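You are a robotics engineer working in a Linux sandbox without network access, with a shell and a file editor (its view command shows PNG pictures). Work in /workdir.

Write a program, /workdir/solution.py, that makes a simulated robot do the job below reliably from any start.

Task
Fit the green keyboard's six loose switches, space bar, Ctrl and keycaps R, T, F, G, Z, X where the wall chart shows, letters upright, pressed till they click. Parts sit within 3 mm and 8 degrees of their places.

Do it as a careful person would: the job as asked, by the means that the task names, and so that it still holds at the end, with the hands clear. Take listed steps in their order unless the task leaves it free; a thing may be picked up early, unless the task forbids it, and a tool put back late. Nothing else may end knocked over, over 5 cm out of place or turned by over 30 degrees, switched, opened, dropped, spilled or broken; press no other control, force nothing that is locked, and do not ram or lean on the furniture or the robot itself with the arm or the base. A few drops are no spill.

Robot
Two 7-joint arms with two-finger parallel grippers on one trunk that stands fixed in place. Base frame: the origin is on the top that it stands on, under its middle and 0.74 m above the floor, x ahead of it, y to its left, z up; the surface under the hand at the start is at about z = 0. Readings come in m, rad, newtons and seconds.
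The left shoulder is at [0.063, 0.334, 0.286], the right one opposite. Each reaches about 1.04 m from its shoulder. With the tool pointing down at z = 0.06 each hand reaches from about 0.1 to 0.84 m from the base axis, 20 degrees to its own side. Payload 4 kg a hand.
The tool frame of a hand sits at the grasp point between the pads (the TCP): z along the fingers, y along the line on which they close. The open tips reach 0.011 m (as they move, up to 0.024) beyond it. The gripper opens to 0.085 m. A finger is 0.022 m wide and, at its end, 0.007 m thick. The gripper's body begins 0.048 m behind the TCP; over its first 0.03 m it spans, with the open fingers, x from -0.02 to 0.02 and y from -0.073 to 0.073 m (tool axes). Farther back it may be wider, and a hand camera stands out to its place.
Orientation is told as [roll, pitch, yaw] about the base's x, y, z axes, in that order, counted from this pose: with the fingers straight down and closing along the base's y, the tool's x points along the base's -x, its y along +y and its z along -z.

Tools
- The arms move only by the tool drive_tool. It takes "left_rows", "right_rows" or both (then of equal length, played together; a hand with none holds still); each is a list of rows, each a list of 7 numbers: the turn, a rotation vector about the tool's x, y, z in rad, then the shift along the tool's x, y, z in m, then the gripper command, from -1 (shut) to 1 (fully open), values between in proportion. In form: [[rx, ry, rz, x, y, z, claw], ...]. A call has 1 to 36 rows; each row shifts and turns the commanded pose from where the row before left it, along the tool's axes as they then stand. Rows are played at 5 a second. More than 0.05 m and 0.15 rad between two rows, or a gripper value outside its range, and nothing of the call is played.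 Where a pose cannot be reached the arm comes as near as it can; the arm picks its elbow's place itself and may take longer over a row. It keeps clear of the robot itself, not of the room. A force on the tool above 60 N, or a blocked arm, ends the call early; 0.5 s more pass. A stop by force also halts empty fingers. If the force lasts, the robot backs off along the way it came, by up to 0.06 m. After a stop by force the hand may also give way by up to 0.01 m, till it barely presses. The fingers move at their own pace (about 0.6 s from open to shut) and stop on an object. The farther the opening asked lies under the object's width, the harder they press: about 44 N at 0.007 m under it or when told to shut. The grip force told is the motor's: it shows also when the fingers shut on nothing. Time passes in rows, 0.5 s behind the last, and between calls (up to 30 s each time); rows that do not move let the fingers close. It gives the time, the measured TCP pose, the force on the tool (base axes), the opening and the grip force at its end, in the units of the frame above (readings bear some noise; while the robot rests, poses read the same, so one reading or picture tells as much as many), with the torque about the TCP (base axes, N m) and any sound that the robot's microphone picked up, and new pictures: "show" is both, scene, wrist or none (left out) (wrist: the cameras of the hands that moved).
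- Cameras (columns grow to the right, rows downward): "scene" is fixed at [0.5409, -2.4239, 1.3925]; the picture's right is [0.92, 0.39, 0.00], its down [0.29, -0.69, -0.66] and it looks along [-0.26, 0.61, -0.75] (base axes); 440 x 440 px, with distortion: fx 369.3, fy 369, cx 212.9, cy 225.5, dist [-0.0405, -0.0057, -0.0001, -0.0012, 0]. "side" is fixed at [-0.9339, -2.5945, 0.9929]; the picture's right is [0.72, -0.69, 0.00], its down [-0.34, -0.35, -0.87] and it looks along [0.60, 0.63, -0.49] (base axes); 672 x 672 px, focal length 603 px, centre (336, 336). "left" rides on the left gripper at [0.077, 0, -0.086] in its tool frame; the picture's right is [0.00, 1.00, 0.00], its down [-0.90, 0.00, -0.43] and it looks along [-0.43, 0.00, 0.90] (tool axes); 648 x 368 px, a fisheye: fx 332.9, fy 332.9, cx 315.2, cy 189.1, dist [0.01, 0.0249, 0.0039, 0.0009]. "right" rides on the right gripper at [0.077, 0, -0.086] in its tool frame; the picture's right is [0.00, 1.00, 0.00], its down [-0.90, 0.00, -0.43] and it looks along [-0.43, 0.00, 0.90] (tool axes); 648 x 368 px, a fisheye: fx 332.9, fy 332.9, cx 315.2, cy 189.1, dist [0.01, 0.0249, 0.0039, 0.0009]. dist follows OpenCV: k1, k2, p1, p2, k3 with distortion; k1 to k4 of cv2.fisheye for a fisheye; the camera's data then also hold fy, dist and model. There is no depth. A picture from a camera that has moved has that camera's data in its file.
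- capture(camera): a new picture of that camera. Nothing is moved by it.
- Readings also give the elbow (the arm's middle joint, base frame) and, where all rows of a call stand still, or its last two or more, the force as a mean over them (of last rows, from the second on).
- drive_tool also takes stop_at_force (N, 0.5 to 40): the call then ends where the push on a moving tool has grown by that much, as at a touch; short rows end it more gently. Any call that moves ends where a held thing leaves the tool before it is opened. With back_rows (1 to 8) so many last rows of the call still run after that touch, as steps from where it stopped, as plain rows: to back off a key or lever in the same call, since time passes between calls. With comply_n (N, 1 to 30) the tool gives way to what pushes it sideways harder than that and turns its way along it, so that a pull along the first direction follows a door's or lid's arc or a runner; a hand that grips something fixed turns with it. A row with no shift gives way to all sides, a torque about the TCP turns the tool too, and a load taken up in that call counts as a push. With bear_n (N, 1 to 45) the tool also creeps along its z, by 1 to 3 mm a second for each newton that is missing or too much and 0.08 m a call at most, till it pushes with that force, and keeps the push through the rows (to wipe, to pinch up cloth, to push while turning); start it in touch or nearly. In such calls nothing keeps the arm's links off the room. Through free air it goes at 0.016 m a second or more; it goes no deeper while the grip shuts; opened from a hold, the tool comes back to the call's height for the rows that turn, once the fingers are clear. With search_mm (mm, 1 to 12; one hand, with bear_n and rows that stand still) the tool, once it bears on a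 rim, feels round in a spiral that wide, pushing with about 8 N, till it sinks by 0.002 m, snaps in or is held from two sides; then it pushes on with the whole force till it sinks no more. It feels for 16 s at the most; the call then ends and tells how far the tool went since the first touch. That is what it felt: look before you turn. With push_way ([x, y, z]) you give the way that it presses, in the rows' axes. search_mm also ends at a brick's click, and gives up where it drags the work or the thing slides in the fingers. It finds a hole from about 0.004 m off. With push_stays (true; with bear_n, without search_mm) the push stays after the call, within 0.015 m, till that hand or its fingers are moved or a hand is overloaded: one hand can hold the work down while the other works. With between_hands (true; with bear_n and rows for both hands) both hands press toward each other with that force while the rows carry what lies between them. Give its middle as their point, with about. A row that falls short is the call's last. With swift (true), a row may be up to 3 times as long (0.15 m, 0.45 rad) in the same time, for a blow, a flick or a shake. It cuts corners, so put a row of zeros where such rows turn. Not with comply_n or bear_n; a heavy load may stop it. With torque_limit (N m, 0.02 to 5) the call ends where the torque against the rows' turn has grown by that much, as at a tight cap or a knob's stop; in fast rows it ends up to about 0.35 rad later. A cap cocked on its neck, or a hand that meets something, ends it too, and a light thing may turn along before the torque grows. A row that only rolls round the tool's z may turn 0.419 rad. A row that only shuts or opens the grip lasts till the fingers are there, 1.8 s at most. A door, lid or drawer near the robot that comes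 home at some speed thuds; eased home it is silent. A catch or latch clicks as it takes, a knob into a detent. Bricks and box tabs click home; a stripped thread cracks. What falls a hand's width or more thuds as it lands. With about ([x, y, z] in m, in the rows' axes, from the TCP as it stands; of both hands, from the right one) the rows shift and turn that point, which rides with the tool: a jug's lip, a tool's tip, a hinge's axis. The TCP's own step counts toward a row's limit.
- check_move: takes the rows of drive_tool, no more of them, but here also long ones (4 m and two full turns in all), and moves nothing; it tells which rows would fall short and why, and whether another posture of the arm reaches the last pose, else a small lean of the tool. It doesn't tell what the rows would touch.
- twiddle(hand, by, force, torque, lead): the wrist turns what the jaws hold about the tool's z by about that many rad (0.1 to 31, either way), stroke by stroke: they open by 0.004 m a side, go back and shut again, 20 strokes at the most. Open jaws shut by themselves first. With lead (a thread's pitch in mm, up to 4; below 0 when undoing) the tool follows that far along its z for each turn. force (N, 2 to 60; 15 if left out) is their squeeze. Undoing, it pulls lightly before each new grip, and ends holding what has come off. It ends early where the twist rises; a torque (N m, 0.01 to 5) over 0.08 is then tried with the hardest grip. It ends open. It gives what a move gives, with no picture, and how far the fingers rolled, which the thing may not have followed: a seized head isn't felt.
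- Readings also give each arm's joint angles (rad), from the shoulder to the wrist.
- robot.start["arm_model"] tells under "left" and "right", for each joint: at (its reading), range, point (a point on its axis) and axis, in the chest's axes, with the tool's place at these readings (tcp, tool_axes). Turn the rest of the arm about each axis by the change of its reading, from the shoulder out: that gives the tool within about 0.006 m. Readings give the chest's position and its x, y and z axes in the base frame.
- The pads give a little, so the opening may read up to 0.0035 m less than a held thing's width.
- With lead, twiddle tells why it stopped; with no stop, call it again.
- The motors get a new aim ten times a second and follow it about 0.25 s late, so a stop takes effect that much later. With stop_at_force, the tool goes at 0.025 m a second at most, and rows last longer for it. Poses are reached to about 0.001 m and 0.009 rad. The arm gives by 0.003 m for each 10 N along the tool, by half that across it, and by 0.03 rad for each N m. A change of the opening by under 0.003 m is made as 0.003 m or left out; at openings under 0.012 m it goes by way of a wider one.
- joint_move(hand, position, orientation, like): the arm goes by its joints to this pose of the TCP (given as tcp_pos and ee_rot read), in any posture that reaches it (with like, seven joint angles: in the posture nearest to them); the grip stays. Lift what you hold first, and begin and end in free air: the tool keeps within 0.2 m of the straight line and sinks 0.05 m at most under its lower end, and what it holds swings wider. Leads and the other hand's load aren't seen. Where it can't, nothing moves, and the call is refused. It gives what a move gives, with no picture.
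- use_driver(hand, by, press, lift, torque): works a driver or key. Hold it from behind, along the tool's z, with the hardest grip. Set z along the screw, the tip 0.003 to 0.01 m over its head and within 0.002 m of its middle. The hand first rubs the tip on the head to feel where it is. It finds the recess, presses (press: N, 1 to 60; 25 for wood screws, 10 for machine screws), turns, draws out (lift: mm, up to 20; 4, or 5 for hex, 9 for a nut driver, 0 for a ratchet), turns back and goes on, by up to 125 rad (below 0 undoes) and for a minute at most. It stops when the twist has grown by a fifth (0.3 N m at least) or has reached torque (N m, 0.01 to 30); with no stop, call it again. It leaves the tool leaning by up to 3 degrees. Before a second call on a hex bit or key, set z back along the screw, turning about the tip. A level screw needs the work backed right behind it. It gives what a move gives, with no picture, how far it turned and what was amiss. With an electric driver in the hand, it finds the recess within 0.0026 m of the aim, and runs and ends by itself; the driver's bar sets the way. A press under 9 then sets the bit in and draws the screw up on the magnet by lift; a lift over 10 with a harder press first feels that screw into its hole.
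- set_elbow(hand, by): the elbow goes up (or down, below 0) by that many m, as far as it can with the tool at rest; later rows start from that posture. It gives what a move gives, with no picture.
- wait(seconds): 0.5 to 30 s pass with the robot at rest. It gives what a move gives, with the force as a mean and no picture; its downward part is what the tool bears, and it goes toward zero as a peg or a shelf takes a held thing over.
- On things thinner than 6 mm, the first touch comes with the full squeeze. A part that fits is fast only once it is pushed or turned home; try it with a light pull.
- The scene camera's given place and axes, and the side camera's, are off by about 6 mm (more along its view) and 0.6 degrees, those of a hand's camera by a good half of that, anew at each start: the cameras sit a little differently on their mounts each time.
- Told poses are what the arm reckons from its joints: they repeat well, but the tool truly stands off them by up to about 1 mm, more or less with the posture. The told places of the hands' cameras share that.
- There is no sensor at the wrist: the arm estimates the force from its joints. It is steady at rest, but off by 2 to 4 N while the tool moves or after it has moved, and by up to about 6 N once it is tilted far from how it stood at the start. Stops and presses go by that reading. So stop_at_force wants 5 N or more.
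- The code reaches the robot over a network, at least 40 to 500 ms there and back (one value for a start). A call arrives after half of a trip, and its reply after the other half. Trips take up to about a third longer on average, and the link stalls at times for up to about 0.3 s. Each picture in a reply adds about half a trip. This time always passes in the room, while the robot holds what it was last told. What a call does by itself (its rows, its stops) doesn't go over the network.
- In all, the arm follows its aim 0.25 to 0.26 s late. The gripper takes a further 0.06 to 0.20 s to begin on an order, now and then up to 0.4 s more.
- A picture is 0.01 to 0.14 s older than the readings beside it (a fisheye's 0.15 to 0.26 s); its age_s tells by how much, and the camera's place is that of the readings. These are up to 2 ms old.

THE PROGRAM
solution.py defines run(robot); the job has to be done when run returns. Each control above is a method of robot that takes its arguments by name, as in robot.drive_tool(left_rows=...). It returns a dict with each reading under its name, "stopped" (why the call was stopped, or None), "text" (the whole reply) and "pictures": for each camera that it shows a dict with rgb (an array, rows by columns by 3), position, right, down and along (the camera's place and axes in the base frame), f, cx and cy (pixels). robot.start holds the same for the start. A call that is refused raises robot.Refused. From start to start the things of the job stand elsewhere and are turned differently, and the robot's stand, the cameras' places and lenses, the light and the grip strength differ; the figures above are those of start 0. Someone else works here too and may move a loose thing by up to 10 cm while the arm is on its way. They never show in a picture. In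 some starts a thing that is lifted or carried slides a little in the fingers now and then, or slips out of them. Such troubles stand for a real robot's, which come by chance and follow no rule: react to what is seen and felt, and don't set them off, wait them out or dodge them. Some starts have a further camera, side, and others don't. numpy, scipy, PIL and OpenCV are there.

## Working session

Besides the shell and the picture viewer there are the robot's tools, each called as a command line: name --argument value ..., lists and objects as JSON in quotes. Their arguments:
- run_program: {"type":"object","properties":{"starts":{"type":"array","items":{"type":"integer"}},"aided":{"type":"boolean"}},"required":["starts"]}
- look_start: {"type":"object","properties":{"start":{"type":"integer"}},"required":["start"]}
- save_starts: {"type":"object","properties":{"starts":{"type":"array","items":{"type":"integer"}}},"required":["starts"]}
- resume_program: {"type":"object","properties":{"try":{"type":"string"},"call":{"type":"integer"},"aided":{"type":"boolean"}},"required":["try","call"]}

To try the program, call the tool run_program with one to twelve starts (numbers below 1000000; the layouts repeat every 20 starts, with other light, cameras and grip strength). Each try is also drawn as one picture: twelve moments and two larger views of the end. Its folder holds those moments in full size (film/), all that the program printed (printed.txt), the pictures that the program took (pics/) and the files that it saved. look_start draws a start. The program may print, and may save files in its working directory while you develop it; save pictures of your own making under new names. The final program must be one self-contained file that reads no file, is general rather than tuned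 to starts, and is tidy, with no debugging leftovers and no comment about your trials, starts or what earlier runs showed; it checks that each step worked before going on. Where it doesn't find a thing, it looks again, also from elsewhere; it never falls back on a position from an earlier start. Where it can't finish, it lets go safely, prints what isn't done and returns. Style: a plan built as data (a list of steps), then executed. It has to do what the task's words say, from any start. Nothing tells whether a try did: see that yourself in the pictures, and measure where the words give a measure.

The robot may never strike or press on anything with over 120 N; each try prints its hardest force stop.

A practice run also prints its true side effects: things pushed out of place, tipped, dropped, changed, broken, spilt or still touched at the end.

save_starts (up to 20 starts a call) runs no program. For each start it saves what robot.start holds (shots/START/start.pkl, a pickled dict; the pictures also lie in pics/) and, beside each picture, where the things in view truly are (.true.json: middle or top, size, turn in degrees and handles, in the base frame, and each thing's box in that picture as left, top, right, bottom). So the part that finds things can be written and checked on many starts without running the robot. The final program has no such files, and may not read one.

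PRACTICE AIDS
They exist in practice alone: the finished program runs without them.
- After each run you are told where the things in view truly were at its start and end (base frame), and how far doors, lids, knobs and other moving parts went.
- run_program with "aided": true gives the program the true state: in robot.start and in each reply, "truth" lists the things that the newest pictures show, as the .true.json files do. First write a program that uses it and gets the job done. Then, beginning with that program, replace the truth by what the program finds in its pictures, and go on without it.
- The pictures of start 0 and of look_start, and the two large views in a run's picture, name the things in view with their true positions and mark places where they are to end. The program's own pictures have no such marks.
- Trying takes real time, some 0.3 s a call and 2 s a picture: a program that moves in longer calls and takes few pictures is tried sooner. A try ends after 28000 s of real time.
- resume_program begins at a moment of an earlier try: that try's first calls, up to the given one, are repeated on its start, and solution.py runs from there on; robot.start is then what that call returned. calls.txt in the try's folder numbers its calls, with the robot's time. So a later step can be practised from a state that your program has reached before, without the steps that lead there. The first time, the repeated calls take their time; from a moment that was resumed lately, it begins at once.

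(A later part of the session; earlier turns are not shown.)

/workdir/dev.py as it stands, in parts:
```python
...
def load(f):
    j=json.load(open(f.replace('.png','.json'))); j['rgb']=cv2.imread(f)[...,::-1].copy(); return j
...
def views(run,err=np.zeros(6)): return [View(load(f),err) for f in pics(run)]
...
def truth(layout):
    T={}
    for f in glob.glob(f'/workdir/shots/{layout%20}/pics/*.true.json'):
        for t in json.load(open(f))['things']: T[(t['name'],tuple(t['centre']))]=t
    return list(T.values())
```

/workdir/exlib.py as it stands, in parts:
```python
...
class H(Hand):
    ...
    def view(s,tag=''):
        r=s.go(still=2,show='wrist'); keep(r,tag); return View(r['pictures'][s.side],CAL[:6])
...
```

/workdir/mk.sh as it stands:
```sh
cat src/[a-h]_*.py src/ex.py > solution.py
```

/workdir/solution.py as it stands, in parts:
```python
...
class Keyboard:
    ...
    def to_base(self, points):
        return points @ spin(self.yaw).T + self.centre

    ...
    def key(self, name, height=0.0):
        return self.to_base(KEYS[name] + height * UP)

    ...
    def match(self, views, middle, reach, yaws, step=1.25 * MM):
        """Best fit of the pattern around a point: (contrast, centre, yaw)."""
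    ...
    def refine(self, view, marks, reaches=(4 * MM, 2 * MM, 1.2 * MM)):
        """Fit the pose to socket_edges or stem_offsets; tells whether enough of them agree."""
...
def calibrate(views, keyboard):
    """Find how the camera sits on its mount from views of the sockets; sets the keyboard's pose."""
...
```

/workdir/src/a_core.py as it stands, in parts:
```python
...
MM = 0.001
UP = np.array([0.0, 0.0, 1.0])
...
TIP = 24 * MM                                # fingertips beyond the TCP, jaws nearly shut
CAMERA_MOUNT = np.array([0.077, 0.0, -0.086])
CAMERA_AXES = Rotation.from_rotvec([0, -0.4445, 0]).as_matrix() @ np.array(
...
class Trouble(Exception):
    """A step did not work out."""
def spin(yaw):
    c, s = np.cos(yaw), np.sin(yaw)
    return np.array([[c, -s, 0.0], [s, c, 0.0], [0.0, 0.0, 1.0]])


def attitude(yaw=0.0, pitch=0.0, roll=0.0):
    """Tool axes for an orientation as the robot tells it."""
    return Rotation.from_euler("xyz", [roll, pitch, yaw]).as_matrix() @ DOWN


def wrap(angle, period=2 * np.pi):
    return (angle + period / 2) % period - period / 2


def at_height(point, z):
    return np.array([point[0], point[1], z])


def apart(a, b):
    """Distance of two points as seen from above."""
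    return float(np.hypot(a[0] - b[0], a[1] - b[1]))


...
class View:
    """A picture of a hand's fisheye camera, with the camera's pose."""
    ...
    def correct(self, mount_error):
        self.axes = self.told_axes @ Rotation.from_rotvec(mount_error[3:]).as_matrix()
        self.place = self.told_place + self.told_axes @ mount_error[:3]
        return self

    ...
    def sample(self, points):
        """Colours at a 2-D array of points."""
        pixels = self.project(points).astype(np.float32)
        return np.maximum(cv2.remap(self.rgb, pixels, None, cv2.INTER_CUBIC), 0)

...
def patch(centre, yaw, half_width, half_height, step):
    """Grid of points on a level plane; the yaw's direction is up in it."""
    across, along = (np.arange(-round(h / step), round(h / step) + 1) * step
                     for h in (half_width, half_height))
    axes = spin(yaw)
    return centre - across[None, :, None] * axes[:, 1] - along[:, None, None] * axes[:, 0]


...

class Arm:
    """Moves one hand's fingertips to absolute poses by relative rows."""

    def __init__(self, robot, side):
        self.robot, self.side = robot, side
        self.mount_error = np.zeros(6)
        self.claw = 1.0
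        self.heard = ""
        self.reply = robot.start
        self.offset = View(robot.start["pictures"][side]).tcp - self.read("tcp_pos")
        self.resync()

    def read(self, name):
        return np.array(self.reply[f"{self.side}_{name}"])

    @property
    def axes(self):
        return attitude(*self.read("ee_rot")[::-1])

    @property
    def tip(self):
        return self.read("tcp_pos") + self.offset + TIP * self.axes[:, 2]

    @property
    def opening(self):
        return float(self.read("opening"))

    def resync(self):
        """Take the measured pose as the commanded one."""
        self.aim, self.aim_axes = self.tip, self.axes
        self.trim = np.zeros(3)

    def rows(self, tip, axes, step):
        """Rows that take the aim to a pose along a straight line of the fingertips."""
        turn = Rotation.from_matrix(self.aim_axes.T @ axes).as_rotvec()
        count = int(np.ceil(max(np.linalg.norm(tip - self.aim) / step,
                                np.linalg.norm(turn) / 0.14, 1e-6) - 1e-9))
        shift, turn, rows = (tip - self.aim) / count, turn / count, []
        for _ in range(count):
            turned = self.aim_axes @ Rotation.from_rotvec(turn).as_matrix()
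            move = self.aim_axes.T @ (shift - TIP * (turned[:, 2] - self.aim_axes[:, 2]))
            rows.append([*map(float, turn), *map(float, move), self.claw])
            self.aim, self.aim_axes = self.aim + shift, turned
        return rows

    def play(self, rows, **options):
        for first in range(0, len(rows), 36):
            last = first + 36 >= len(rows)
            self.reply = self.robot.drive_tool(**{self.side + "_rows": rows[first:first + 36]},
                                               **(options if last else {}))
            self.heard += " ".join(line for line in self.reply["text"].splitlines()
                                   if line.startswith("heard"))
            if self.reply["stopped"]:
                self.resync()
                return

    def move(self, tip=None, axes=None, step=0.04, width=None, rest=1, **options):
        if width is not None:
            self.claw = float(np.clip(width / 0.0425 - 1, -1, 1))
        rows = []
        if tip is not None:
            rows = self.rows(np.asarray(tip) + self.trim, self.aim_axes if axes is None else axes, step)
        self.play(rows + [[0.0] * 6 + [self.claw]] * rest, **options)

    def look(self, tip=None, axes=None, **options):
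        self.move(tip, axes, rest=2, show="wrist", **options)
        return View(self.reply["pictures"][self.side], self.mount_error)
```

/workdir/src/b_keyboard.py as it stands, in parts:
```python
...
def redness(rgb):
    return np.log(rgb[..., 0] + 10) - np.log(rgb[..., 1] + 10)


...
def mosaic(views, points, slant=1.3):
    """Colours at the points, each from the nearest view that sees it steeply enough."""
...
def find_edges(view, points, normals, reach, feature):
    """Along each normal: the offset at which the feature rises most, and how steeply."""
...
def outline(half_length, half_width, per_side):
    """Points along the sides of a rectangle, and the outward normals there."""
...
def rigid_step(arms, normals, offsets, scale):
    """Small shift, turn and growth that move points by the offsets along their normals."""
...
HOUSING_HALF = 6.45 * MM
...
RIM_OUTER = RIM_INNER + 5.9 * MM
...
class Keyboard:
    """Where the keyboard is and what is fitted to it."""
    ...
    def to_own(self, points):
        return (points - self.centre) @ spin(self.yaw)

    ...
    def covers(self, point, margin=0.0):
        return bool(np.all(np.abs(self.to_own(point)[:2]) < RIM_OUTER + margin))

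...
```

View /workdir/v/a.png

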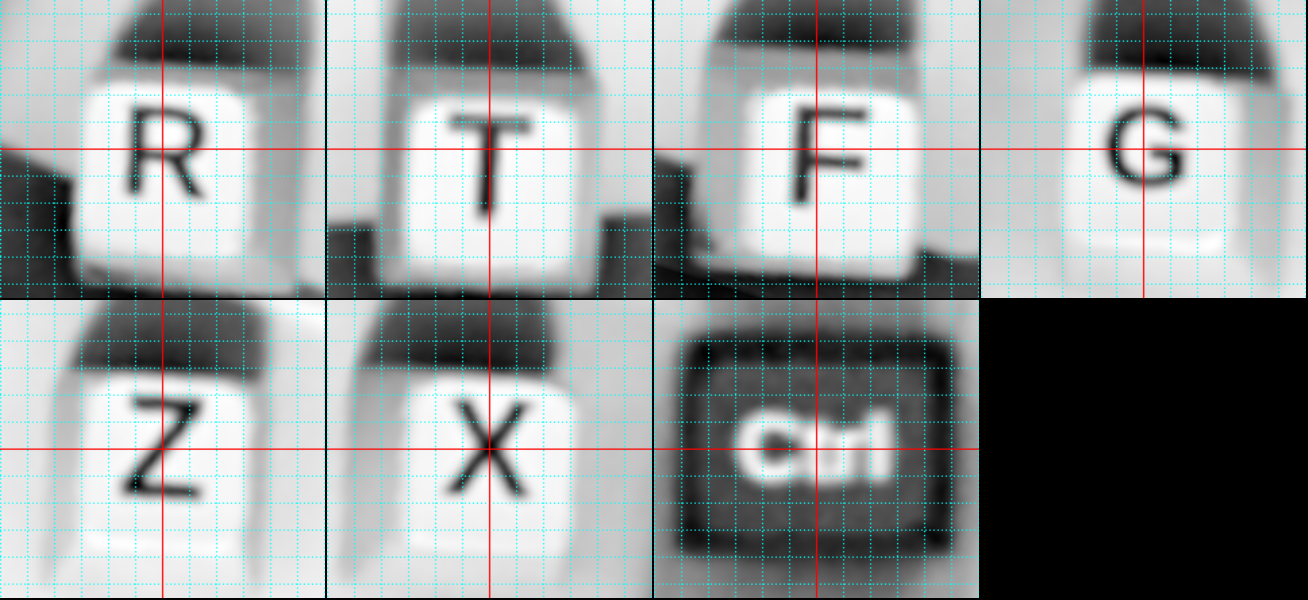

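```bash
cd /workdir && cat > src/c_parts.py <<'EOF'


# ---------------------------------------------------------------- loose parts

def arc(x, y, rx, ry, start, end):
    angles = np.radians(np.linspace(start, end, 16))
    return list(zip(x + rx * np.cos(angles), y + ry * np.sin(angles)))


# Strokes of the legends in mm from the middle of a keycap's top: to the right, upward.
LEGENDS = {
    "R": [[(-2.3, -2.1), (-2.3, 4.1), *arc(0.6, 2.55, 1.6, 1.55, 90, -90), (-2.3, 1.0)],
          [(0.3, 1.0), (2.3, -2.1)]],
    "T": [[(-2.9, 4.4), (2.7, 4.4)], [(-0.1, 4.4), (-0.1, -2.3)]],
    "F": [[(-2.0, -2.2), (-2.0, 4.3), (2.3, 4.3)], [(-2.0, 0.9), (2.1, 0.9)]],
    "G": [[*arc(-0.5, 1.15, 2.5, 2.6, 35, 325), (1.9, 0.9), (-0.2, 0.9)]],
    "Z": [[(-2.6, 4.3), (2.1, 4.3), (-2.7, -2.0), (2.3, -2.0)]],
    "X": [[(-2.3, 4.4), (2.3, -2.0)], [(2.1, 4.4), (-2.5, -2.0)]],
    "Ctrl": [arc(-3.5, 0.1, 1.9, 2.2, 40, 320), [(0.0, 2.0), (0.0, -2.1), (0.9, -2.1)],
             [(-0.7, 1.0), (0.9, 1.0)], [(2.2, -2.2), (2.2, 1.0), (3.6, 1.0)], [(5.0, 2.7), (5.0, -2.2)]],
}
LETTERS = "RTFGZX"
COLOURS = ("red", "brown")
TRAY_FLOOR = 4 * MM


@dataclass(frozen=True)
class Shape:
    """A part's body: half sizes (away from the typist, along the row) at its top and its foot."""
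    top: tuple
    foot: tuple
    depth: float                             # from top to foot
    height: float                            # from top to what it stands on


SWITCH = Shape((HOUSING_HALF, HOUSING_HALF), (HOUSING_HALF, HOUSING_HALF), 4.2 * MM, 10.8 * MM)
KEYCAP = Shape((6.4 * MM, 6.4 * MM), (8.15 * MM, 8.15 * MM), 9.6 * MM, 9.6 * MM)
SHAPES = {**dict.fromkeys(COLOURS, SWITCH), **dict.fromkeys(LETTERS, KEYCAP),
          "Ctrl": Shape((6.4 * MM, 8.8 * MM), (8.15 * MM, 10.55 * MM), 9.6 * MM, 9.6 * MM),
          "Space": Shape((6.4 * MM, 56.4 * MM), (8.15 * MM, 58.15 * MM), 9.6 * MM, 9.6 * MM)}


@dataclass
class Part:
    """A part as seen: the middle of its top, and the way that its legend's top points."""
    kind: str
    top: np.ndarray
    yaw: float
    score: float = 1.0


def greenness(rgb):
    return -redness(rgb)


def paleness(rgb):
    return np.sqrt(0.5 * rgb[..., 1] + rgb[..., 2] + 4)


def unit_rows(rows):
    rows = rows - rows.mean(-1, keepdims=True)
    return rows / (np.linalg.norm(rows, axis=-1, keepdims=True) + 1e-9)


class Face:
    """The pattern on a part's top, to be matched at any place and turn."""

    STEP = 0.4 * MM
    YAWS = np.radians(np.arange(-180, 180, 6))

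    def __init__(self, kind):
        size = 201                           # the drawing has ten pixels to the mm
        drawing = np.zeros((size, size), np.float32)
        if kind in LEGENDS:
            for stroke in LEGENDS[kind]:
                cv2.polylines(drawing, [np.int32(np.rint(np.array(stroke) * [10, -10])) + 100], False, 1, 11)
            drawing *= 1 if kind == "Ctrl" else -1
            self.radius = 6.8 * MM if kind == "Ctrl" else 6 * MM
        else:
            drawing[36:165, 36:165] = 1
            cv2.circle(drawing, (100, 100), 20, 0.4, -1)
            self.radius = 9 * MM
        drawing = cv2.GaussianBlur(drawing, (0, 0), 4)
        grid = patch(np.zeros(3), 0, self.radius, self.radius, self.STEP)
        self.disc = np.linalg.norm(grid, axis=-1) <= self.radius
        self.points = grid[self.disc]

        def look(yaw):
            own = self.points @ spin(yaw)
            return ndimage.map_coordinates(drawing, 100 - own[:, :2].T / (0.1 * MM), order=1)

        self.upright = unit_rows(look(0))
        self.turned = unit_rows(np.array([look(yaw) for yaw in self.YAWS])).astype(np.float32)

    def search(self, view, point, reach, around=0.0, within=np.pi):
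        """Best match near a point: (score, middle, yaw)."""
        grid = patch(point, 0, self.radius + reach, self.radius + reach, self.STEP)
        windows = np.lib.stride_tricks.sliding_window_view(paleness(view.sample(grid)), self.disc.shape)
        allowed = np.abs(wrap(self.YAWS - around)) <= within
        scores = unit_rows(windows[:, :, self.disc]) @ self.turned[allowed].T
        row, column, turn = np.unravel_index(scores.argmax(), scores.shape)
        half = len(self.disc) // 2
        return float(scores.max()), grid[row + half, column + half], self.YAWS[allowed][turn]

    def polish(self, view, point, yaw):
        def misfit(x):
            points = point + [x[0] * MM, x[1] * MM, 0] + self.points @ spin(yaw + 0.2 * x[2]).T
            return unit_rows(paleness(view.sample(points[None]))[0].astype(float)) - self.upright

        def slopes(x):
            return np.column_stack([(misfit(x + d) - misfit(x - d)) / 0.3 for d in 0.15 * np.eye(3)])

        fit = least_squares(misfit, np.zeros(3), slopes, bounds=(-1, 1), max_nfev=8)
        return 1 - fit.cost, point + [fit.x[0] * MM, fit.x[1] * MM, 0], yaw + 0.2 * fit.x[2]


FACES = {kind: Face(kind) for kind in (*LEGENDS, "switch")}


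def stem_tint(view, top):
    """How much redder a switch's stem is than its housing."""
    housing = np.median(redness(view.sample(patch(top, 0, 5 * MM, 5 * MM, 0.5 * MM))))
    stem = redness(view.sample(patch(top + 2.5 * MM * UP, 0, 2.4 * MM, 2.4 * MM, 0.3 * MM)))
    return float(np.percentile(stem, 85) - housing)


def identify(view, point, faces, reach=3 * MM, around=0.0, within=np.pi):
    """The part whose top matches best near a point."""
    found = {face: FACES[face].search(view, point, reach, around, within) for face in faces}
    kind = max(found, key=lambda face: found[face][0])
    score, top, yaw = FACES[kind].polish(view, *found[kind][1:])
    if kind == "switch":
        tint = stem_tint(view, top)
        kind = "red" if tint > 0.5 else "brown"
        score = score if tint > 0.1 else 0.0
    return Part(kind, top, yaw, score)


def fit_outline(view, part, feature, sides=(0, 1, 2, 3), reaches=(2 * MM, 1 * MM, 1 * MM)):
    """Fit a part's pose to its silhouette; its score becomes the share of edge that agrees."""
    shape = SHAPES[part.kind]
    upper, outward = outline(*shape.top, 9)
    lower = outline(*shape.foot, 9)[0] - shape.depth * UP
    chosen = np.isin(np.arange(len(upper)) // 9, sides)
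    top, yaw, score = part.top, part.yaw, 0.0
    for reach in reaches:
        eye = (view.place - top) @ spin(yaw)
        out = [((ring - eye) * outward).sum(1) / (eye[2] - ring[:, 2]) for ring in (upper, lower)]
        ring = np.where((out[0] > out[1])[:, None], upper, lower)
        points, normals = ring @ spin(yaw).T + top, outward @ spin(yaw).T
        offsets, rise = find_edges(view, points, -normals, reach, feature)
        good = chosen & (rise > 0.15 * rise[chosen].max())
        if good.sum() < 6:
            return Part(part.kind, top, yaw, 0.0)
        (dx, dy, turn, _), misfit = rigid_step(ring[good], outward[good], -offsets[good], 0.2 * MM)
        top, yaw = top + spin(yaw) @ [dx, dy, 0], yaw + turn
        score = np.sum(np.abs(misfit) < 0.6 * MM) / chosen.sum()
    return Part(part.kind, top, yaw, float(score))


def table_patch(view, z, step):
    """What a view shows of a level plane around it: points, colours, where seen."""
    height = view.place[2] - z
    middle = at_height(view.place + 0.4 * height * view.axes[:, 2], z)
    points = patch(middle, 0, 1.1 * height, 1.1 * height, step)
    return (points, *mosaic([view], points, 1.2))


def spot_small_parts(view, z):
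    """Switches and letter keycaps: pale tops at about this height, with a dark mark."""
    step = 0.7 * MM
    points, rgb, seen = table_patch(view, z, step)
    light = np.log(0.5 * rgb[..., 1] + rgb[..., 2] + 10)
    ring = np.hypot(*np.mgrid[-8:9, -8:9]) * step
    ring = ((ring > 4.2 * MM) & (ring < 5.6 * MM)).astype(np.float32)
    mark = cv2.filter2D(light, -1, ring / ring.sum()) - cv2.GaussianBlur(light, (0, 0), 2 * MM / step)
    pale = np.log(rgb[..., 2] + 6) - np.log(rgb[..., 0] + 6)
    pale = cv2.filter2D(pale, -1, ring / ring.sum())
    inside = cv2.erode(seen.astype(np.uint8), np.ones((17, 17), np.uint8)) > 0
    peaks = inside & (mark == ndimage.maximum_filter(mark, 11)) & (mark > 0.06)
    return points[peaks], mark[peaks], pale[peaks]


def spot_green_parts(view, z, keyboard, table_tint):
    """The space bar and the Ctrl keycap, by their colour and size."""
    step = 0.7 * MM
    points, rgb, seen = table_patch(view, z - 3 * MM, step)
    green = cv2.GaussianBlur(greenness(rgb), (0, 0), 1.5) > table_tint + 0.3
    green &= seen & np.any(np.abs(keyboard.to_own(points)[..., :2]) > RIM_OUTER + 4 * MM, -1)
    green = cv2.morphologyEx(green.astype(np.uint8), cv2.MORPH_CLOSE, np.ones((5, 5), np.uint8))
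    green = cv2.morphologyEx(green, cv2.MORPH_OPEN, np.ones((5, 5), np.uint8))
    parts = []
    for contour in cv2.findContours(green, cv2.RETR_EXTERNAL, cv2.CHAIN_APPROX_NONE)[0]:
        (x, y), size, angle = cv2.minAreaRect(np.float32(points[contour[:, 0, 1], contour[:, 0, 0], :2] / MM))
        yaw = np.radians(angle) + (np.pi / 2 if size[0] > size[1] else 0)
        top, width, length = np.array([x * MM, y * MM, z]), min(size), max(size)
        if 11 < width < 28 and 104 < length < 130:
            parts.append(Part("Space", top, yaw))
        elif 11 < width < 28 and 16 < length < 32:
            parts.append(identify(view, top, ["Ctrl"], 4 * MM))
    return parts
EOF
python - <<'EOF'
from dev import *
import time
for s in (41,44,47,51,55,58):
    c=np.load(f'runs/014_start{s}/cal.npy'); V=views(f'014_start{s}',c[:6]); T=truth(s); k=Keyboard(); k.centre,k.yaw=c[6:9],c[9]
    tint=np.median([np.median(greenness(v.rgb)) for v in V[1:5]])
    print('start',s,'tint',round(tint,2),np.median(V[3].rgb.reshape(-1,3),0))
    for name,vs in (('survey',V[1:6]),('close',V[13:])):
        res={}; false=[]; t=time.time(); n=0
        for v in vs:
            P,m,pl=spot_small_parts(v,0.014); pl=pl-np.median(np.log(V[3].rgb[...,2]+6)-np.log(V[3].rgb[...,0]+6))
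            for p,mm,pp in zip(P,m,pl):
                if k.covers(p): continue
                n+=1; q=identify(v,p,[*LETTERS,'switch'])
                tt=min(T,key=lambda t:apart(t['centre'],q.top))
                if apart(tt['centre'],q.top)<0.004 and tt['centre'][2]<0.02: res.setdefault(tt['name'][:3]+'>'+q.kind,[]).append((q.score,stem_tint(v,q.top),mm,pp))
                else: false.append((round(q.score,2),q.kind,round(float(pp),2)))
            for q in spot_green_parts(v,0.0096,k,tint):
                tt=min(T,key=lambda t:apart(t['centre'],q.top)); res.setdefault(tt['name'][:3]+'>'+q.kind,[]).append((q.score,apart(tt['centre'],q.top)*1e3,np.degrees(wrap(q.yaw-np.radians(tt['yaw']+90))),0))
        if s in (41,47,55):
            print(' ',name,n,round(time.time()-t,1),sorted(false)[::-1][:3]); 
            for kk,x in sorted(res.items()): print('    ',kk,len(x),np.min(x,0),np.max(x,0))
        else: print(' ',name,sorted(false)[::-1][:2],{kk:(len(x),round(min(y[0] for y in x),2)) for kk,x in sorted(res.items())})
EOF
```

```text
start 41 tint -0.41 [127.  81.  31.]
  survey 1337 19.3 [(np.float64(0.77), 'T', 0.29), (np.float64(0.76), 'X', -0.02), (np.float64(0.74), 'T', 0.46)]
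     bro>brown 4 [0.75 0.29 0.52 0.51] [0.79 0.34 0.6  0.52]
     con>Ctrl 2 [0.83 0.88 1.85 0.  ] [0.85 1.98 2.26 0.  ]
     key>Ctrl 2 [ 0.54 10.66 -0.95  0.  ] [ 0.59 47.31 25.8   0.  ]
     let>F 2 [0.88 0.07 0.34 0.5 ] [0.93 0.07 0.35 0.51]
     let>G 2 [0.83 0.06 0.36 0.52] [0.91 0.08 0.36 0.53]
     let>R 2 [0.89 0.08 0.41 0.52] [0.95 0.09 0.46 0.53]
     let>T 2 [0.84 0.09 0.22 0.49] [0.93 0.1  0.31 0.53]
     let>X 1 [0.94 0.09 0.42 0.5 ] [0.94 0.09 0.42 0.5 ]
     let>Z 2 [0.84 0.06 0.26 0.47] [0.93 0.07 0.28 0.48]
     red>T 2 [0.7  0.53 0.37 0.46] [0.72 0.54 0.45 0.48]
     red>X 1 [0.73 0.44 0.48 0.45] [0.73 0.44 0.48 0.45]
     red>red 10 [0.7  0.62 0.4  0.43] [0.84 0.73 0.56 0.5 ]
     spa>Space 1 [   1.      1.78 -177.53    0.  ] [   1.      1.78 -177.53    0.  ]
  close 733 8.6 [(np.float64(0.77), 'X', -0.02), (np.float64(0.77), 'X', -0.03), (np.float64(0.75), 'T', 0.14)]
     bro>F 1 [0.71 0.37 0.62 0.49] [0.71 0.37 0.62 0.49]
     bro>brown 3 [0.71 0.43 0.51 0.47] [0.87 0.47 0.71 0.48]
     con>Ctrl 1 [0.92 1.44 2.86 0.  ] [0.92 1.44 2.86 0.  ]
     let>F 2 [0.95 0.12 0.42 0.47] [0.97 0.12 0.45 0.48]
     let>G 1 [0.91 0.12 0.42 0.49] [0.91 0.12 0.42 0.49]
     let>R 1 [0.93 0.14 0.54 0.5 ] [0.93 0.14 0.54 0.5 ]
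     let>T 1 [0.94 0.1  0.38 0.48] [0.94 0.1  0.38 0.48]
     let>X 2 [0.95 0.11 0.49 0.48] [0.97 0.14 0.52 0.49]
     let>Z 1 [0.95 0.11 0.39 0.47] [0.95 0.11 0.39 0.47]
     red>X 3 [0.66 0.95 0.64 0.41] [0.74 1.08 0.77 0.44]
     red>red 7 [0.73 0.93 0.26 0.41] [0.93 1.09 0.78 0.51]
     spa>Ctrl 2 [ 0.47 50.36  2.74  0.  ] [ 0.5  56.27 84.47  0.  ]
     spa>Space 1 [   1.      1.94 -177.44    0.  ] [   1.      1.94 -177.44    0.  ]
start 44 tint -0.39 [140.  93.  38.]Traceback (most recent call last):
  File "<stdin>", line 18, in <module>
KeyError: 'yaw'
```

```bash
cd /workdir && python - <<'EOF'
import re
s=open('src/c_parts.py').read()
a=s.index('def stem_tint'); b=s.index('def fit_outline')
s=s[:a]+'''def stem_tint(view, top):
    """How much redder the mark on a pale top is than the top, and how much darker in red."""
    around = np.median(view.sample(patch(top, 0, 5 * MM, 5 * MM, 0.5 * MM)), axis=(0, 1))
    mark = view.sample(patch(top + 2.5 * MM * UP, 0, 2.4 * MM, 2.4 * MM, 0.3 * MM)).reshape(-1, 3)
    change = np.log(mark + 4) - np.log(around + 4)
    tint = change[:, 0] - change[:, 1]
    reddest = tint >= np.percentile(tint, 80)
    return float(tint[reddest].mean()), float(-change[reddest, 0].mean())


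def identify(view, point, faces, reach=3 * MM, around=0.0, within=np.pi):
    """The part whose top matches best near a point."""
    found = {face: FACES[face].search(view, point, reach, around, within) for face in faces}
    kind = max(found, key=lambda face: found[face][0])
    score, top, yaw = FACES[kind].polish(view, *found[kind][1:])
    if kind == "switch":
        tint, darkening = stem_tint(view, top)
        kind = "red" if darkening < 0.6 * tint else "brown"
    return Part(kind, top, float(yaw), float(score))


'''+s[b:]
s=s.replace('''    peaks = inside & (mark == ndimage.maximum_filter(mark, 11)) & (mark > 0.06)
    return points[peaks], mark[peaks], pale[peaks]''','''    peaks = inside & (mark == ndimage.maximum_filter(mark, 11)) & (mark > 0.1)
    return points[peaks], mark[peaks], pale[peaks]''')
open('src/c_parts.py','w').write(s)
EOF
python - <<'EOF'
from dev import *
import time
R={}
for s in (41,44,47,51,55,58):
    c=np.load(f'runs/014_start{s}/cal.npy'); V=views(f'014_start{s}',c[:6]); T=[t for t in truth(s) if 'yaw' in t]; k=Keyboard(); k.centre,k.yaw=c[6:9],c[9]
    for name,vs in (('survey',V[1:6]),('close',V[13:17])):
        for v in vs:
            P,m,pl=spot_small_parts(v,0.014); pl=pl-np.median(np.log(V[3].rgb[...,2]+6)-np.log(V[3].rgb[...,0]+6))
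            for p,mm,pp in zip(P,m,pl):
                if k.covers(p) or pp<0.15: continue
                q=identify(v,p,LETTERS); w=identify(v,p,['switch'])
                tt=min(T,key=lambda t:apart(t['centre'],p)); hit=apart(tt['centre'],p)<0.006 and tt['centre'][2]<0.02
                ti=stem_tint(v,w.top)
                R.setdefault((name,tt['name'][:3] if hit else 'none'),[]).append((mm,pp,q.score,w.score,stem_tint(v,p)[0],ti[0],ti[1]/ti[0],ti[0]-ti[1]))
print('mark pale letter switch tint@p tint ratio diff')
for kk,x in sorted(R.items()):
    print(kk,len(x)); print('   ',np.min(x,0),np.percentile(x,50,0),np.max(x,0))
x=np.array(R['survey','none']+R['close','none']); print(x[(x[:,3]>0.55)&(x[:,5]>0.15)][:8],x[x[:,2]>0.78][:8])
EOF
```

```text
mark pale letter switch tint@p tint ratio diff
('close', 'bro') 13
    [ 0.43  0.39  0.63  0.65  0.49  0.49  0.77 -0.41] [0.56 0.46 0.69 0.87 0.54 0.55 0.9  0.05] [0.83 0.48 0.71 0.9  0.58 0.59 1.69 0.13]
('close', 'let') 51
    [ 0.27  0.45  0.89  0.27  0.03  0.09  3.13 -1.42] [ 0.5   0.48  0.95  0.52  0.23  0.23  5.25 -0.95] [ 0.76  0.51  0.97  0.73  0.58  0.58  8.31 -0.44]
('close', 'none') 1359
    [   0.1     0.15    0.37   -0.14   -0.06   -0.25 -629.63   -2.21] [ 0.33  0.44  0.56  0.23  0.07  0.08  4.01 -0.13] [  1.11   0.86   0.75   0.62   0.67   0.67 248.77   1.32]
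('close', 'red') 41
    [ 0.48  0.31  0.63  0.57  1.11  1.12 -0.11  0.66] [0.67 0.45 0.69 0.84 1.31 1.33 0.09 1.16] [1.06 0.47 0.74 0.93 1.78 2.04 0.5  1.55]
('survey', 'bro') 30
    [ 0.42  0.44  0.67  0.63  0.26  0.35  0.95 -0.51] [ 0.53  0.49  0.69  0.78  0.46  0.48  1.32 -0.18] [0.82 0.52 0.73 0.9  0.77 0.77 1.88 0.02]
('survey', 'con') 13
    [ 0.11  0.17  0.53  0.07  0.02  0.07 -3.96 -0.45] [ 0.2   0.28  0.58  0.36  0.11  0.13 -1.17  0.29] [0.5  0.51 0.69 0.51 0.49 0.17 5.86 0.68]
('survey', 'let') 58
    [ 0.21  0.42  0.62  0.06  0.05  0.05  3.21 -0.98] [ 0.39  0.5   0.93  0.55  0.12  0.12  5.29 -0.55] [ 0.67  0.55  0.97  0.78  0.41  0.42  9.05 -0.25]
('survey', 'none') 3523
    [     0.1       0.15      0.35     -0.11     -0.25     -0.23 -14850.87     -2.16] [ 0.27  0.41  0.55  0.2   0.11  0.06  1.04 -0.01] [   1.24    1.49    0.77    0.76    0.82    0.77 4242.34    1.89]
('survey', 'red') 73
    [ 0.31  0.35  0.65  0.5   0.46  0.51  0.08 -0.53] [0.54 0.46 0.69 0.78 0.87 0.9  0.32 0.62] [0.91 0.53 0.75 0.92 1.61 1.67 1.93 1.22]
('survey', 'spa') 2
    [ 0.19  0.28  0.62  0.07  0.25  0.12 -1.33  0.19] [ 0.19  0.29  0.62  0.07  0.27  0.2  -0.95  0.41] [ 0.19  0.3   0.63  0.08  0.29  0.27 -0.58  0.63]
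[[ 0.18  1.3   0.6   0.65  0.39  0.37 -2.2   1.19]
 [ 0.13  1.3   0.56  0.64  0.37  0.3  -2.71  1.11]
 [ 0.11  1.3   0.55  0.62  0.43  0.39 -2.37  1.33]
 [ 0.15  1.3   0.53  0.6   0.34  0.36 -2.24  1.18]
 [ 0.13  1.32  0.55  0.61  0.38  0.38 -2.24  1.24]
 [ 0.1   0.65  0.57  0.55  0.19  0.18 -2.76  0.67]
 [ 0.22  1.34  0.58  0.62  0.38  0.38 -2.36  1.29]] []
```

```bash
cd /workdir && python - <<'EOF'
s=open('src/c_parts.py').read()
s=s.replace('''        kind = "red" if darkening < 0.6 * tint else "brown"
''','''        kind = "red" if tint - darkening > 0.35 else "brown"
        score *= tint > 0.25 and -0.4 < darkening / tint < 2.6
''')
a=s.index('def spot_small_parts'); b=s.index('def spot_green_parts')
s=s[:a]+'''def table_tints(views):
    """The table's colour, as the medians of blueness and greenness."""
    rgb = np.concatenate([view.rgb[view.free > 0] for view in views])
    return float(np.median(blueness(rgb))), float(np.median(greenness(rgb)))


def spot_small_parts(view, z, wanted, tints):
    """Switches and letter keycaps (pale tops with a dark mark) at the wanted points of a plane."""
    step = 0.7 * MM
    points, rgb, seen = table_patch(view, z, step)
    light = np.log(0.5 * rgb[..., 1] + rgb[..., 2] + 10)
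    ring = np.hypot(*np.mgrid[-8:9, -8:9]) * step
    ring = ((ring > 4.2 * MM) & (ring < 5.6 * MM)).astype(np.float32)
    ring /= ring.sum()
    mark = cv2.filter2D(light, -1, ring) - cv2.GaussianBlur(light, (0, 0), 2 * MM / step)
    pale = cv2.filter2D(blueness(rgb), -1, ring) - tints[0]
    inside = cv2.erode(seen.astype(np.uint8), np.ones((17, 17), np.uint8)) > 0
    peaks = inside & (mark == ndimage.maximum_filter(mark, 11)) & (mark > 0.17) & (pale > 0.2) & (pale < 0.9)
    parts = []
    for point in filter(wanted, points[peaks]):
        part = identify(view, point, LETTERS, 2.4 * MM)
        if part.score < LETTER_SCORE:
            part = identify(view, point, ["switch"])
        if is_sure(part):
            parts.append(part)
    return parts


'''+s[b:]
s=s.replace('def spot_green_parts(view, z, keyboard, table_tint):','def spot_green_parts(view, z, keyboard, tints):').replace('table_tint + 0.3','tints[1] + 0.3')
s=s.replace('''            parts.append(Part("Space", top, yaw))''','''            parts.append(fit_outline(view, Part("Space", top, yaw), greenness, (4 * MM, 2 * MM, 1.5 * MM)))''')
s=s.replace('''            parts.append(identify(view, top, ["Ctrl"], 4 * MM))
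    return parts''','''            parts.append(identify(view, top, ["Ctrl"], 4 * MM))
    return [part for part in parts if is_sure(part)]''')
s=s.replace('def fit_outline(view, part, feature, sides=(0, 1, 2, 3), reaches=(2 * MM, 1 * MM, 1 * MM)):','def fit_outline(view, part, feature, reaches, sides=(0, 1, 2, 3)):')
s=s.replace('''def greenness(rgb):''','''def is_sure(part):
    return part.score >= {"Ctrl": 0.66, "Space": 0.5, "red": 0.5, "brown": 0.5}.get(part.kind, LETTER_SCORE)


def blueness(rgb):
    return np.log(rgb[..., 2] + 6) - np.log(rgb[..., 0] + 6)


def greenness(rgb):''').replace('TRAY_FLOOR = 4 * MM','TRAY_FLOOR = 4 * MM\nLETTER_SCORE = 0.82')
open('src/c_parts.py','w').write(s)

s=open('src/a_core.py').read()
a=s.index('class Arm:')
s=s[:a]+'''class Arm:
    """Moves one hand's fingertips to absolute poses: a point, a yaw and a lean about the jaws' line."""

    def __init__(self, robot, side):
        self.robot, self.side = robot, side
        self.mount_error = np.zeros(6)
        self.claw, self.yaw, self.lean = 1.0, 0.0, 0.0
        self.heard = ""
        self.reply = robot.start
        self.offsets = [View(robot.start["pictures"][side]).tcp - self.read("tcp_pos")]
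        self.resync()

    def read(self, name):
        return np.array(self.reply[f"{self.side}_{name}"])

    @property
    def axes(self):
        return attitude(*self.read("ee_rot")[::-1])

    @property
    def tip(self):
        """Where the fingertips are, in the frame of the camera's told poses."""
        return self.read("tcp_pos") + np.mean(self.offsets, 0) + TIP * self.axes[:, 2]

    @property
    def opening(self):
        return float(self.read("opening"))

    def resync(self):
        """Take the measured pose as the commanded one."""
        self.aim, self.aim_axes, self.trim = self.tip, self.axes, np.zeros(3)
        self.yaw += wrap(np.arctan2(-self.axes[0, 1], self.axes[1, 1]) - self.yaw)
        self.lean = float(np.arcsin(self.axes[2, 0]))

    def rows(self, tip, yaw=None, lean=None, step=0.04):
        """Rows that take the fingertips along a straight line."""
        start = np.array([*self.aim, self.yaw, self.lean])
        self.yaw, self.lean = self.yaw if yaw is None else yaw, self.lean if lean is None else lean
        way = np.array([*(tip + self.trim), self.yaw, self.lean]) - start
        count = int(np.ceil(max(np.linalg.norm(way[:3]) / step, np.linalg.norm(way[3:]) / 0.13, 1e-6)))
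        rows = []
        for k in range(1, count + 1):
            pose = start + way * k / count
            axes = attitude(*pose[3:])
            turn = Rotation.from_matrix(self.aim_axes.T @ axes).as_rotvec()
            shift = self.aim_axes.T @ (pose[:3] - self.aim - TIP * (axes - self.aim_axes)[:, 2])
            rows.append([*map(float, turn), *map(float, shift), self.claw])
            self.aim, self.aim_axes = pose[:3], axes
        return rows

    def play(self, rows, rest=1, **options):
        rows = rows + [[0.0] * 6 + [self.claw]] * rest
        for first in range(0, len(rows), 36):
            self.reply = self.robot.drive_tool(**{self.side + "_rows": rows[first:first + 36]},
                                               **(options if first + 36 >= len(rows) else {}))
            self.heard += " ".join(line for line in self.reply["text"].splitlines() if line.startswith("heard"))
            if self.reply["stopped"]:
                self.resync()
                raise Trouble(f"the {self.side} arm stopped: {self.reply['stopped']}")

    def move(self, tip, yaw=None, lean=None, step=0.04, rest=1):
        self.play(self.rows(np.asarray(tip), yaw, lean, step), rest)

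    def set_jaws(self, width):
        """Ask for an opening; the next rows carry the order."""
        self.claw = float(np.clip(width / 0.0425 - 1, -1, 1))

    def jaws(self, width, rest=3):
        self.set_jaws(width)
        self.play([], rest)

    def settle(self, tip, tolerance=0.25 * MM, tries=4):
        """Move to a point in free air and take out what the joints' friction leaves."""
        self.move(tip, step=0.01)
        for _ in range(tries):
            error = tip - self.tip
            if np.linalg.norm(error) < tolerance:
                break
            self.trim = np.clip(self.trim + 0.7 * error, -1.5 * MM, 1.5 * MM)
            self.move(tip)

    def travel(self, tip, yaw, lean=0.0, height=CARRY_HEIGHT):
        """Rows that go up, across at a safe height and down."""
        self.trim = np.zeros(3)
        rows = self.rows(at_height(self.aim, height), step=0.015) if self.aim[2] < height - MM else []
        over = at_height(tip, max(height, tip[2]))
        rows += self.rows(over, yaw, lean, 0.03)
        return rows + (self.rows(tip, step=0.015) if tip[2] < height else [])

    def look(self, rows=()):
        self.play(list(rows), 2, show="wrist")
        view = View(self.reply["pictures"][self.side], self.mount_error)
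        self.offsets.append(view.tcp - self.read("tcp_pos"))
        return view
'''
s=s.replace('CAMERA_MOUNT =','CARRY_HEIGHT = 50 * MM                       # of the fingertips; a held part clears the keycaps\nCAMERA_MOUNT =')
open('src/a_core.py','w').write(s)
EOF
cat > src/exlib.py <<'EOF'
def mm(x,d=1): return np.round(np.array(x)*1e3,d)
def setup(robot):
    L=Arm(robot,'left'); A=Arm(robot,'right'); L.set_jaws(0); A.set_jaws(0)
    L.play(L.rows(np.array([0.3,L.tip[1],0.33]))+L.rows(np.array([0.2,0.6,0.33]),1.0+0.4*L.read('joint angles')[6]))
    S=[A.look(A.rows(np.array([*p,0.16]),0,0)) for p in [(0.41,-0.2),(0.25,-0.2),(0.25,0.17),(0.41,0.17)]]
    k=Keyboard(); sc,k.centre,k.yaw=k.match(S,np.array([0.3,0.05,0]),0.25,np.arange(-0.5,0.5,0.06))
    v=A.look(A.rows(k.to_base(np.array([0.03,0,0.13])),k.yaw))
    sc2,k.centre,k.yaw=k.match([v],k.centre,0.05,k.yaw+np.arange(-5,6)*0.02)
    mid=k.to_base(np.array([0,-0.09,0])); V=[]
    for (dx,dy,z),yaw,pitch in [((0.04,0.03,0.09),0,0),((0,0,0.035),0.5,0),((0,0,0.035),0,0.3),((0.02,0,0.035),0,-0.3),((0,0,0.035),-0.8,0),((0,0,0.035),-2.0,0),((0,0,0.035),-3.0,0)]:
        V.append(A.look(A.rows(mid+spin(k.yaw)@[dx,dy,z],k.yaw+yaw,pitch)))
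    A.mount_error=calibrate(V,k); tints=table_tints(S); parts=[]
    for v in S:
        v.correct(A.mount_error)
        parts+=spot_small_parts(v,0.014,lambda p:not k.covers(p),tints)+spot_green_parts(v,0.0096,k,tints)
    A.play(A.travel(at_height(mid,0.06),0))
    return A,k,tints,parts
def nadir(A,p,yaw=0): return A.look(A.travel(at_height(p+spin(yaw)@[0.055,0,0],0.05),yaw))
def touch(A,p):
    A.move(p+[0,0,0.0025],step=0.01,rest=0); A.move(p-[0,0,0.0025],step=0.002); return A.tip[2]
def pick(A,k,tints,part,depth,yaw=None,pre=None,squeeze=0.004,side=0):
    sw=part.kind in COLOURS; faces=['switch'] if sw else [part.kind]; sh=SHAPES[part.kind]
    p=at_height(part.top,TRAY_FLOOR+sh.height)
    A.set_jaws(0.009); v=nadir(A,p); q=identify(v,p,faces,0.004,0,0.8)
    yaw=q.yaw if yaw is None else q.yaw+yaw
    w=A.look(A.travel(q.top+[0,0,0.03],yaw)); r=identify(w,q.top,faces,0.003,q.yaw,0.2)
    d1=(q.top-v.place)/(q.top-v.place)[2]; d2=(r.top-w.place)/(r.top-w.place)[2]; dz=((r.top-q.top)@(d1-d2))/((d1-d2)@(d1-d2))
    z=touch(A,q.top+spin(yaw)@[side,0,0]); top=q.top+d1*(z-q.top[2]); g=top+spin(yaw)@[side,0,0]
    A.move(g+[0,0,0.003],rest=0); width=2*sh.foot[1]; A.jaws(pre or width+0.0045)
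    A.settle(g+[0,0,0.0015]); A.move(g-[0,0,depth],step=0.001); 
    for i in range(2):
        e=top[2]-depth-A.tip[2]
        if abs(e)>0.0002: A.trim[2]=np.clip(A.trim[2]+e,-0.001,0.001); A.move(g-[0,0,depth])
    t0=A.tip; f0=A.read('contact_force')[2]
    A.jaws(width+0.001,2); A.jaws(width-squeeze,3); t1=A.tip
    print('pick',q.kind,round(q.score,2),round(r.score,2),'ztri',mm(q.top[2]+dz),'z',mm(z),'off',mm(spin(yaw).T@(t0-top)),f0,mm(spin(yaw).T@(t1-top)),'w',mm(A.opening),A.read('grip_force'))
    return A.axes.T@(top-t1)
def in_hand(v,kind,own):
    p=v.tip+v.tool_axes@own; yaw=np.arctan2(-v.tool_axes[0,1],v.tool_axes[1,1])
    if kind in COLOURS: return fit_outline(v,Part(kind,p,yaw),paleness,(0.002,0.001,0.001))
    return identify(v,p,[kind],0.003)
EOF
cat > src/ex.py <<'EOF'
def run(robot):
    A,k,tints,parts=setup(robot)
    sw=[]
    for p in sorted(parts,key=lambda p:-p.score):
        if p.kind in COLOURS and all(apart(p.top,q.top)>0.01 for q in sw): sw.append(p)
    print(len(sw),[(p.kind,round(p.score,2)) for p in parts if p.kind not in COLOURS])
    for part,name in zip(sw[:3],['0','Back','Home']):
        own=pick(A,k,tints,part,0.0025)
        v=A.look(A.travel(k.key(name,0.036),k.yaw)); k.refine(v,k.socket_edges); h=in_hand(v,'red',own); o1=v.tool_axes.T@(h.top-v.tip)
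        v=A.look(A.rows(k.key(name,0.013),k.yaw,step=0.01)); k.refine(v,k.socket_edges); h=in_hand(v,'red',own); o2=v.tool_axes.T@(h.top-v.tip)
        print(name,'own',mm(own,2),mm(o1,2),mm(o2,2),round(h.score,2),round(h.yaw-k.yaw,3))
        c=k.key(name,SWITCH.height)-(h.top-v.tip); R=spin(k.yaw); rel=lambda:mm(R.T@(A.tip-c),2)
        A.settle(c+[0,0,0.001],0.0002); out=[rel()]
        A.move(c-[0,0,0.0015],step=0.0005); out.append(rel())
        n=0
        while A.tip[2]>c[2]-0.0009 and n<12:
            n+=1; rows=[]
            for a in np.arange(8)*np.pi/4: rows+=A.rows(c+R@[0.0002*n*np.cos(a),0.0002*n*np.sin(a),-0.0015])
            A.play(rows,0); out.append(rel())
        print('  ',n,*out)
        if n<12:
            out=[]
            for d in ([1,0],[-1,0],[0,1],[0,-1],[0,0]):
                A.move(c+R@[d[0]*0.001,d[1]*0.001,-0.0018],step=0.0005); out.append(rel())
            print('   walls',*out)
            A.jaws(0.017); A.move(c+[0,0,0.012],step=0.005); k0=k.key(name); v=A.look(); k.refine(v,k.socket_edges); print('   kb moved',mm(k.key(name)-k0,2)); k.sockets.discard(name)
            A.set_jaws(0); p=k.key(name,0.012)+R@[0,0.001*(name=='Home'),0]; A.move(p,k.yaw-np.pi/2); A.settle(p); A.heard=''; out=[]
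            for z in (0.004,0,-0.002,-0.004,-0.006):
                A.move(at_height(p,k.centre[2]+z),step=0.002); out.append((mm(A.tip[2]-k.centre[2]),A.read('contact_force')[2]))
                if 'snap' in A.heard: break
            print('   press',A.heard,np.array(out).tolist()); A.move(p,step=0.004)
        else: break
EOF
echo 'cat src/[a-h]_*.py src/exlib.py src/ex.py > solution.py' > mk.sh; sh mk.sh
```

```text
(no output)
```

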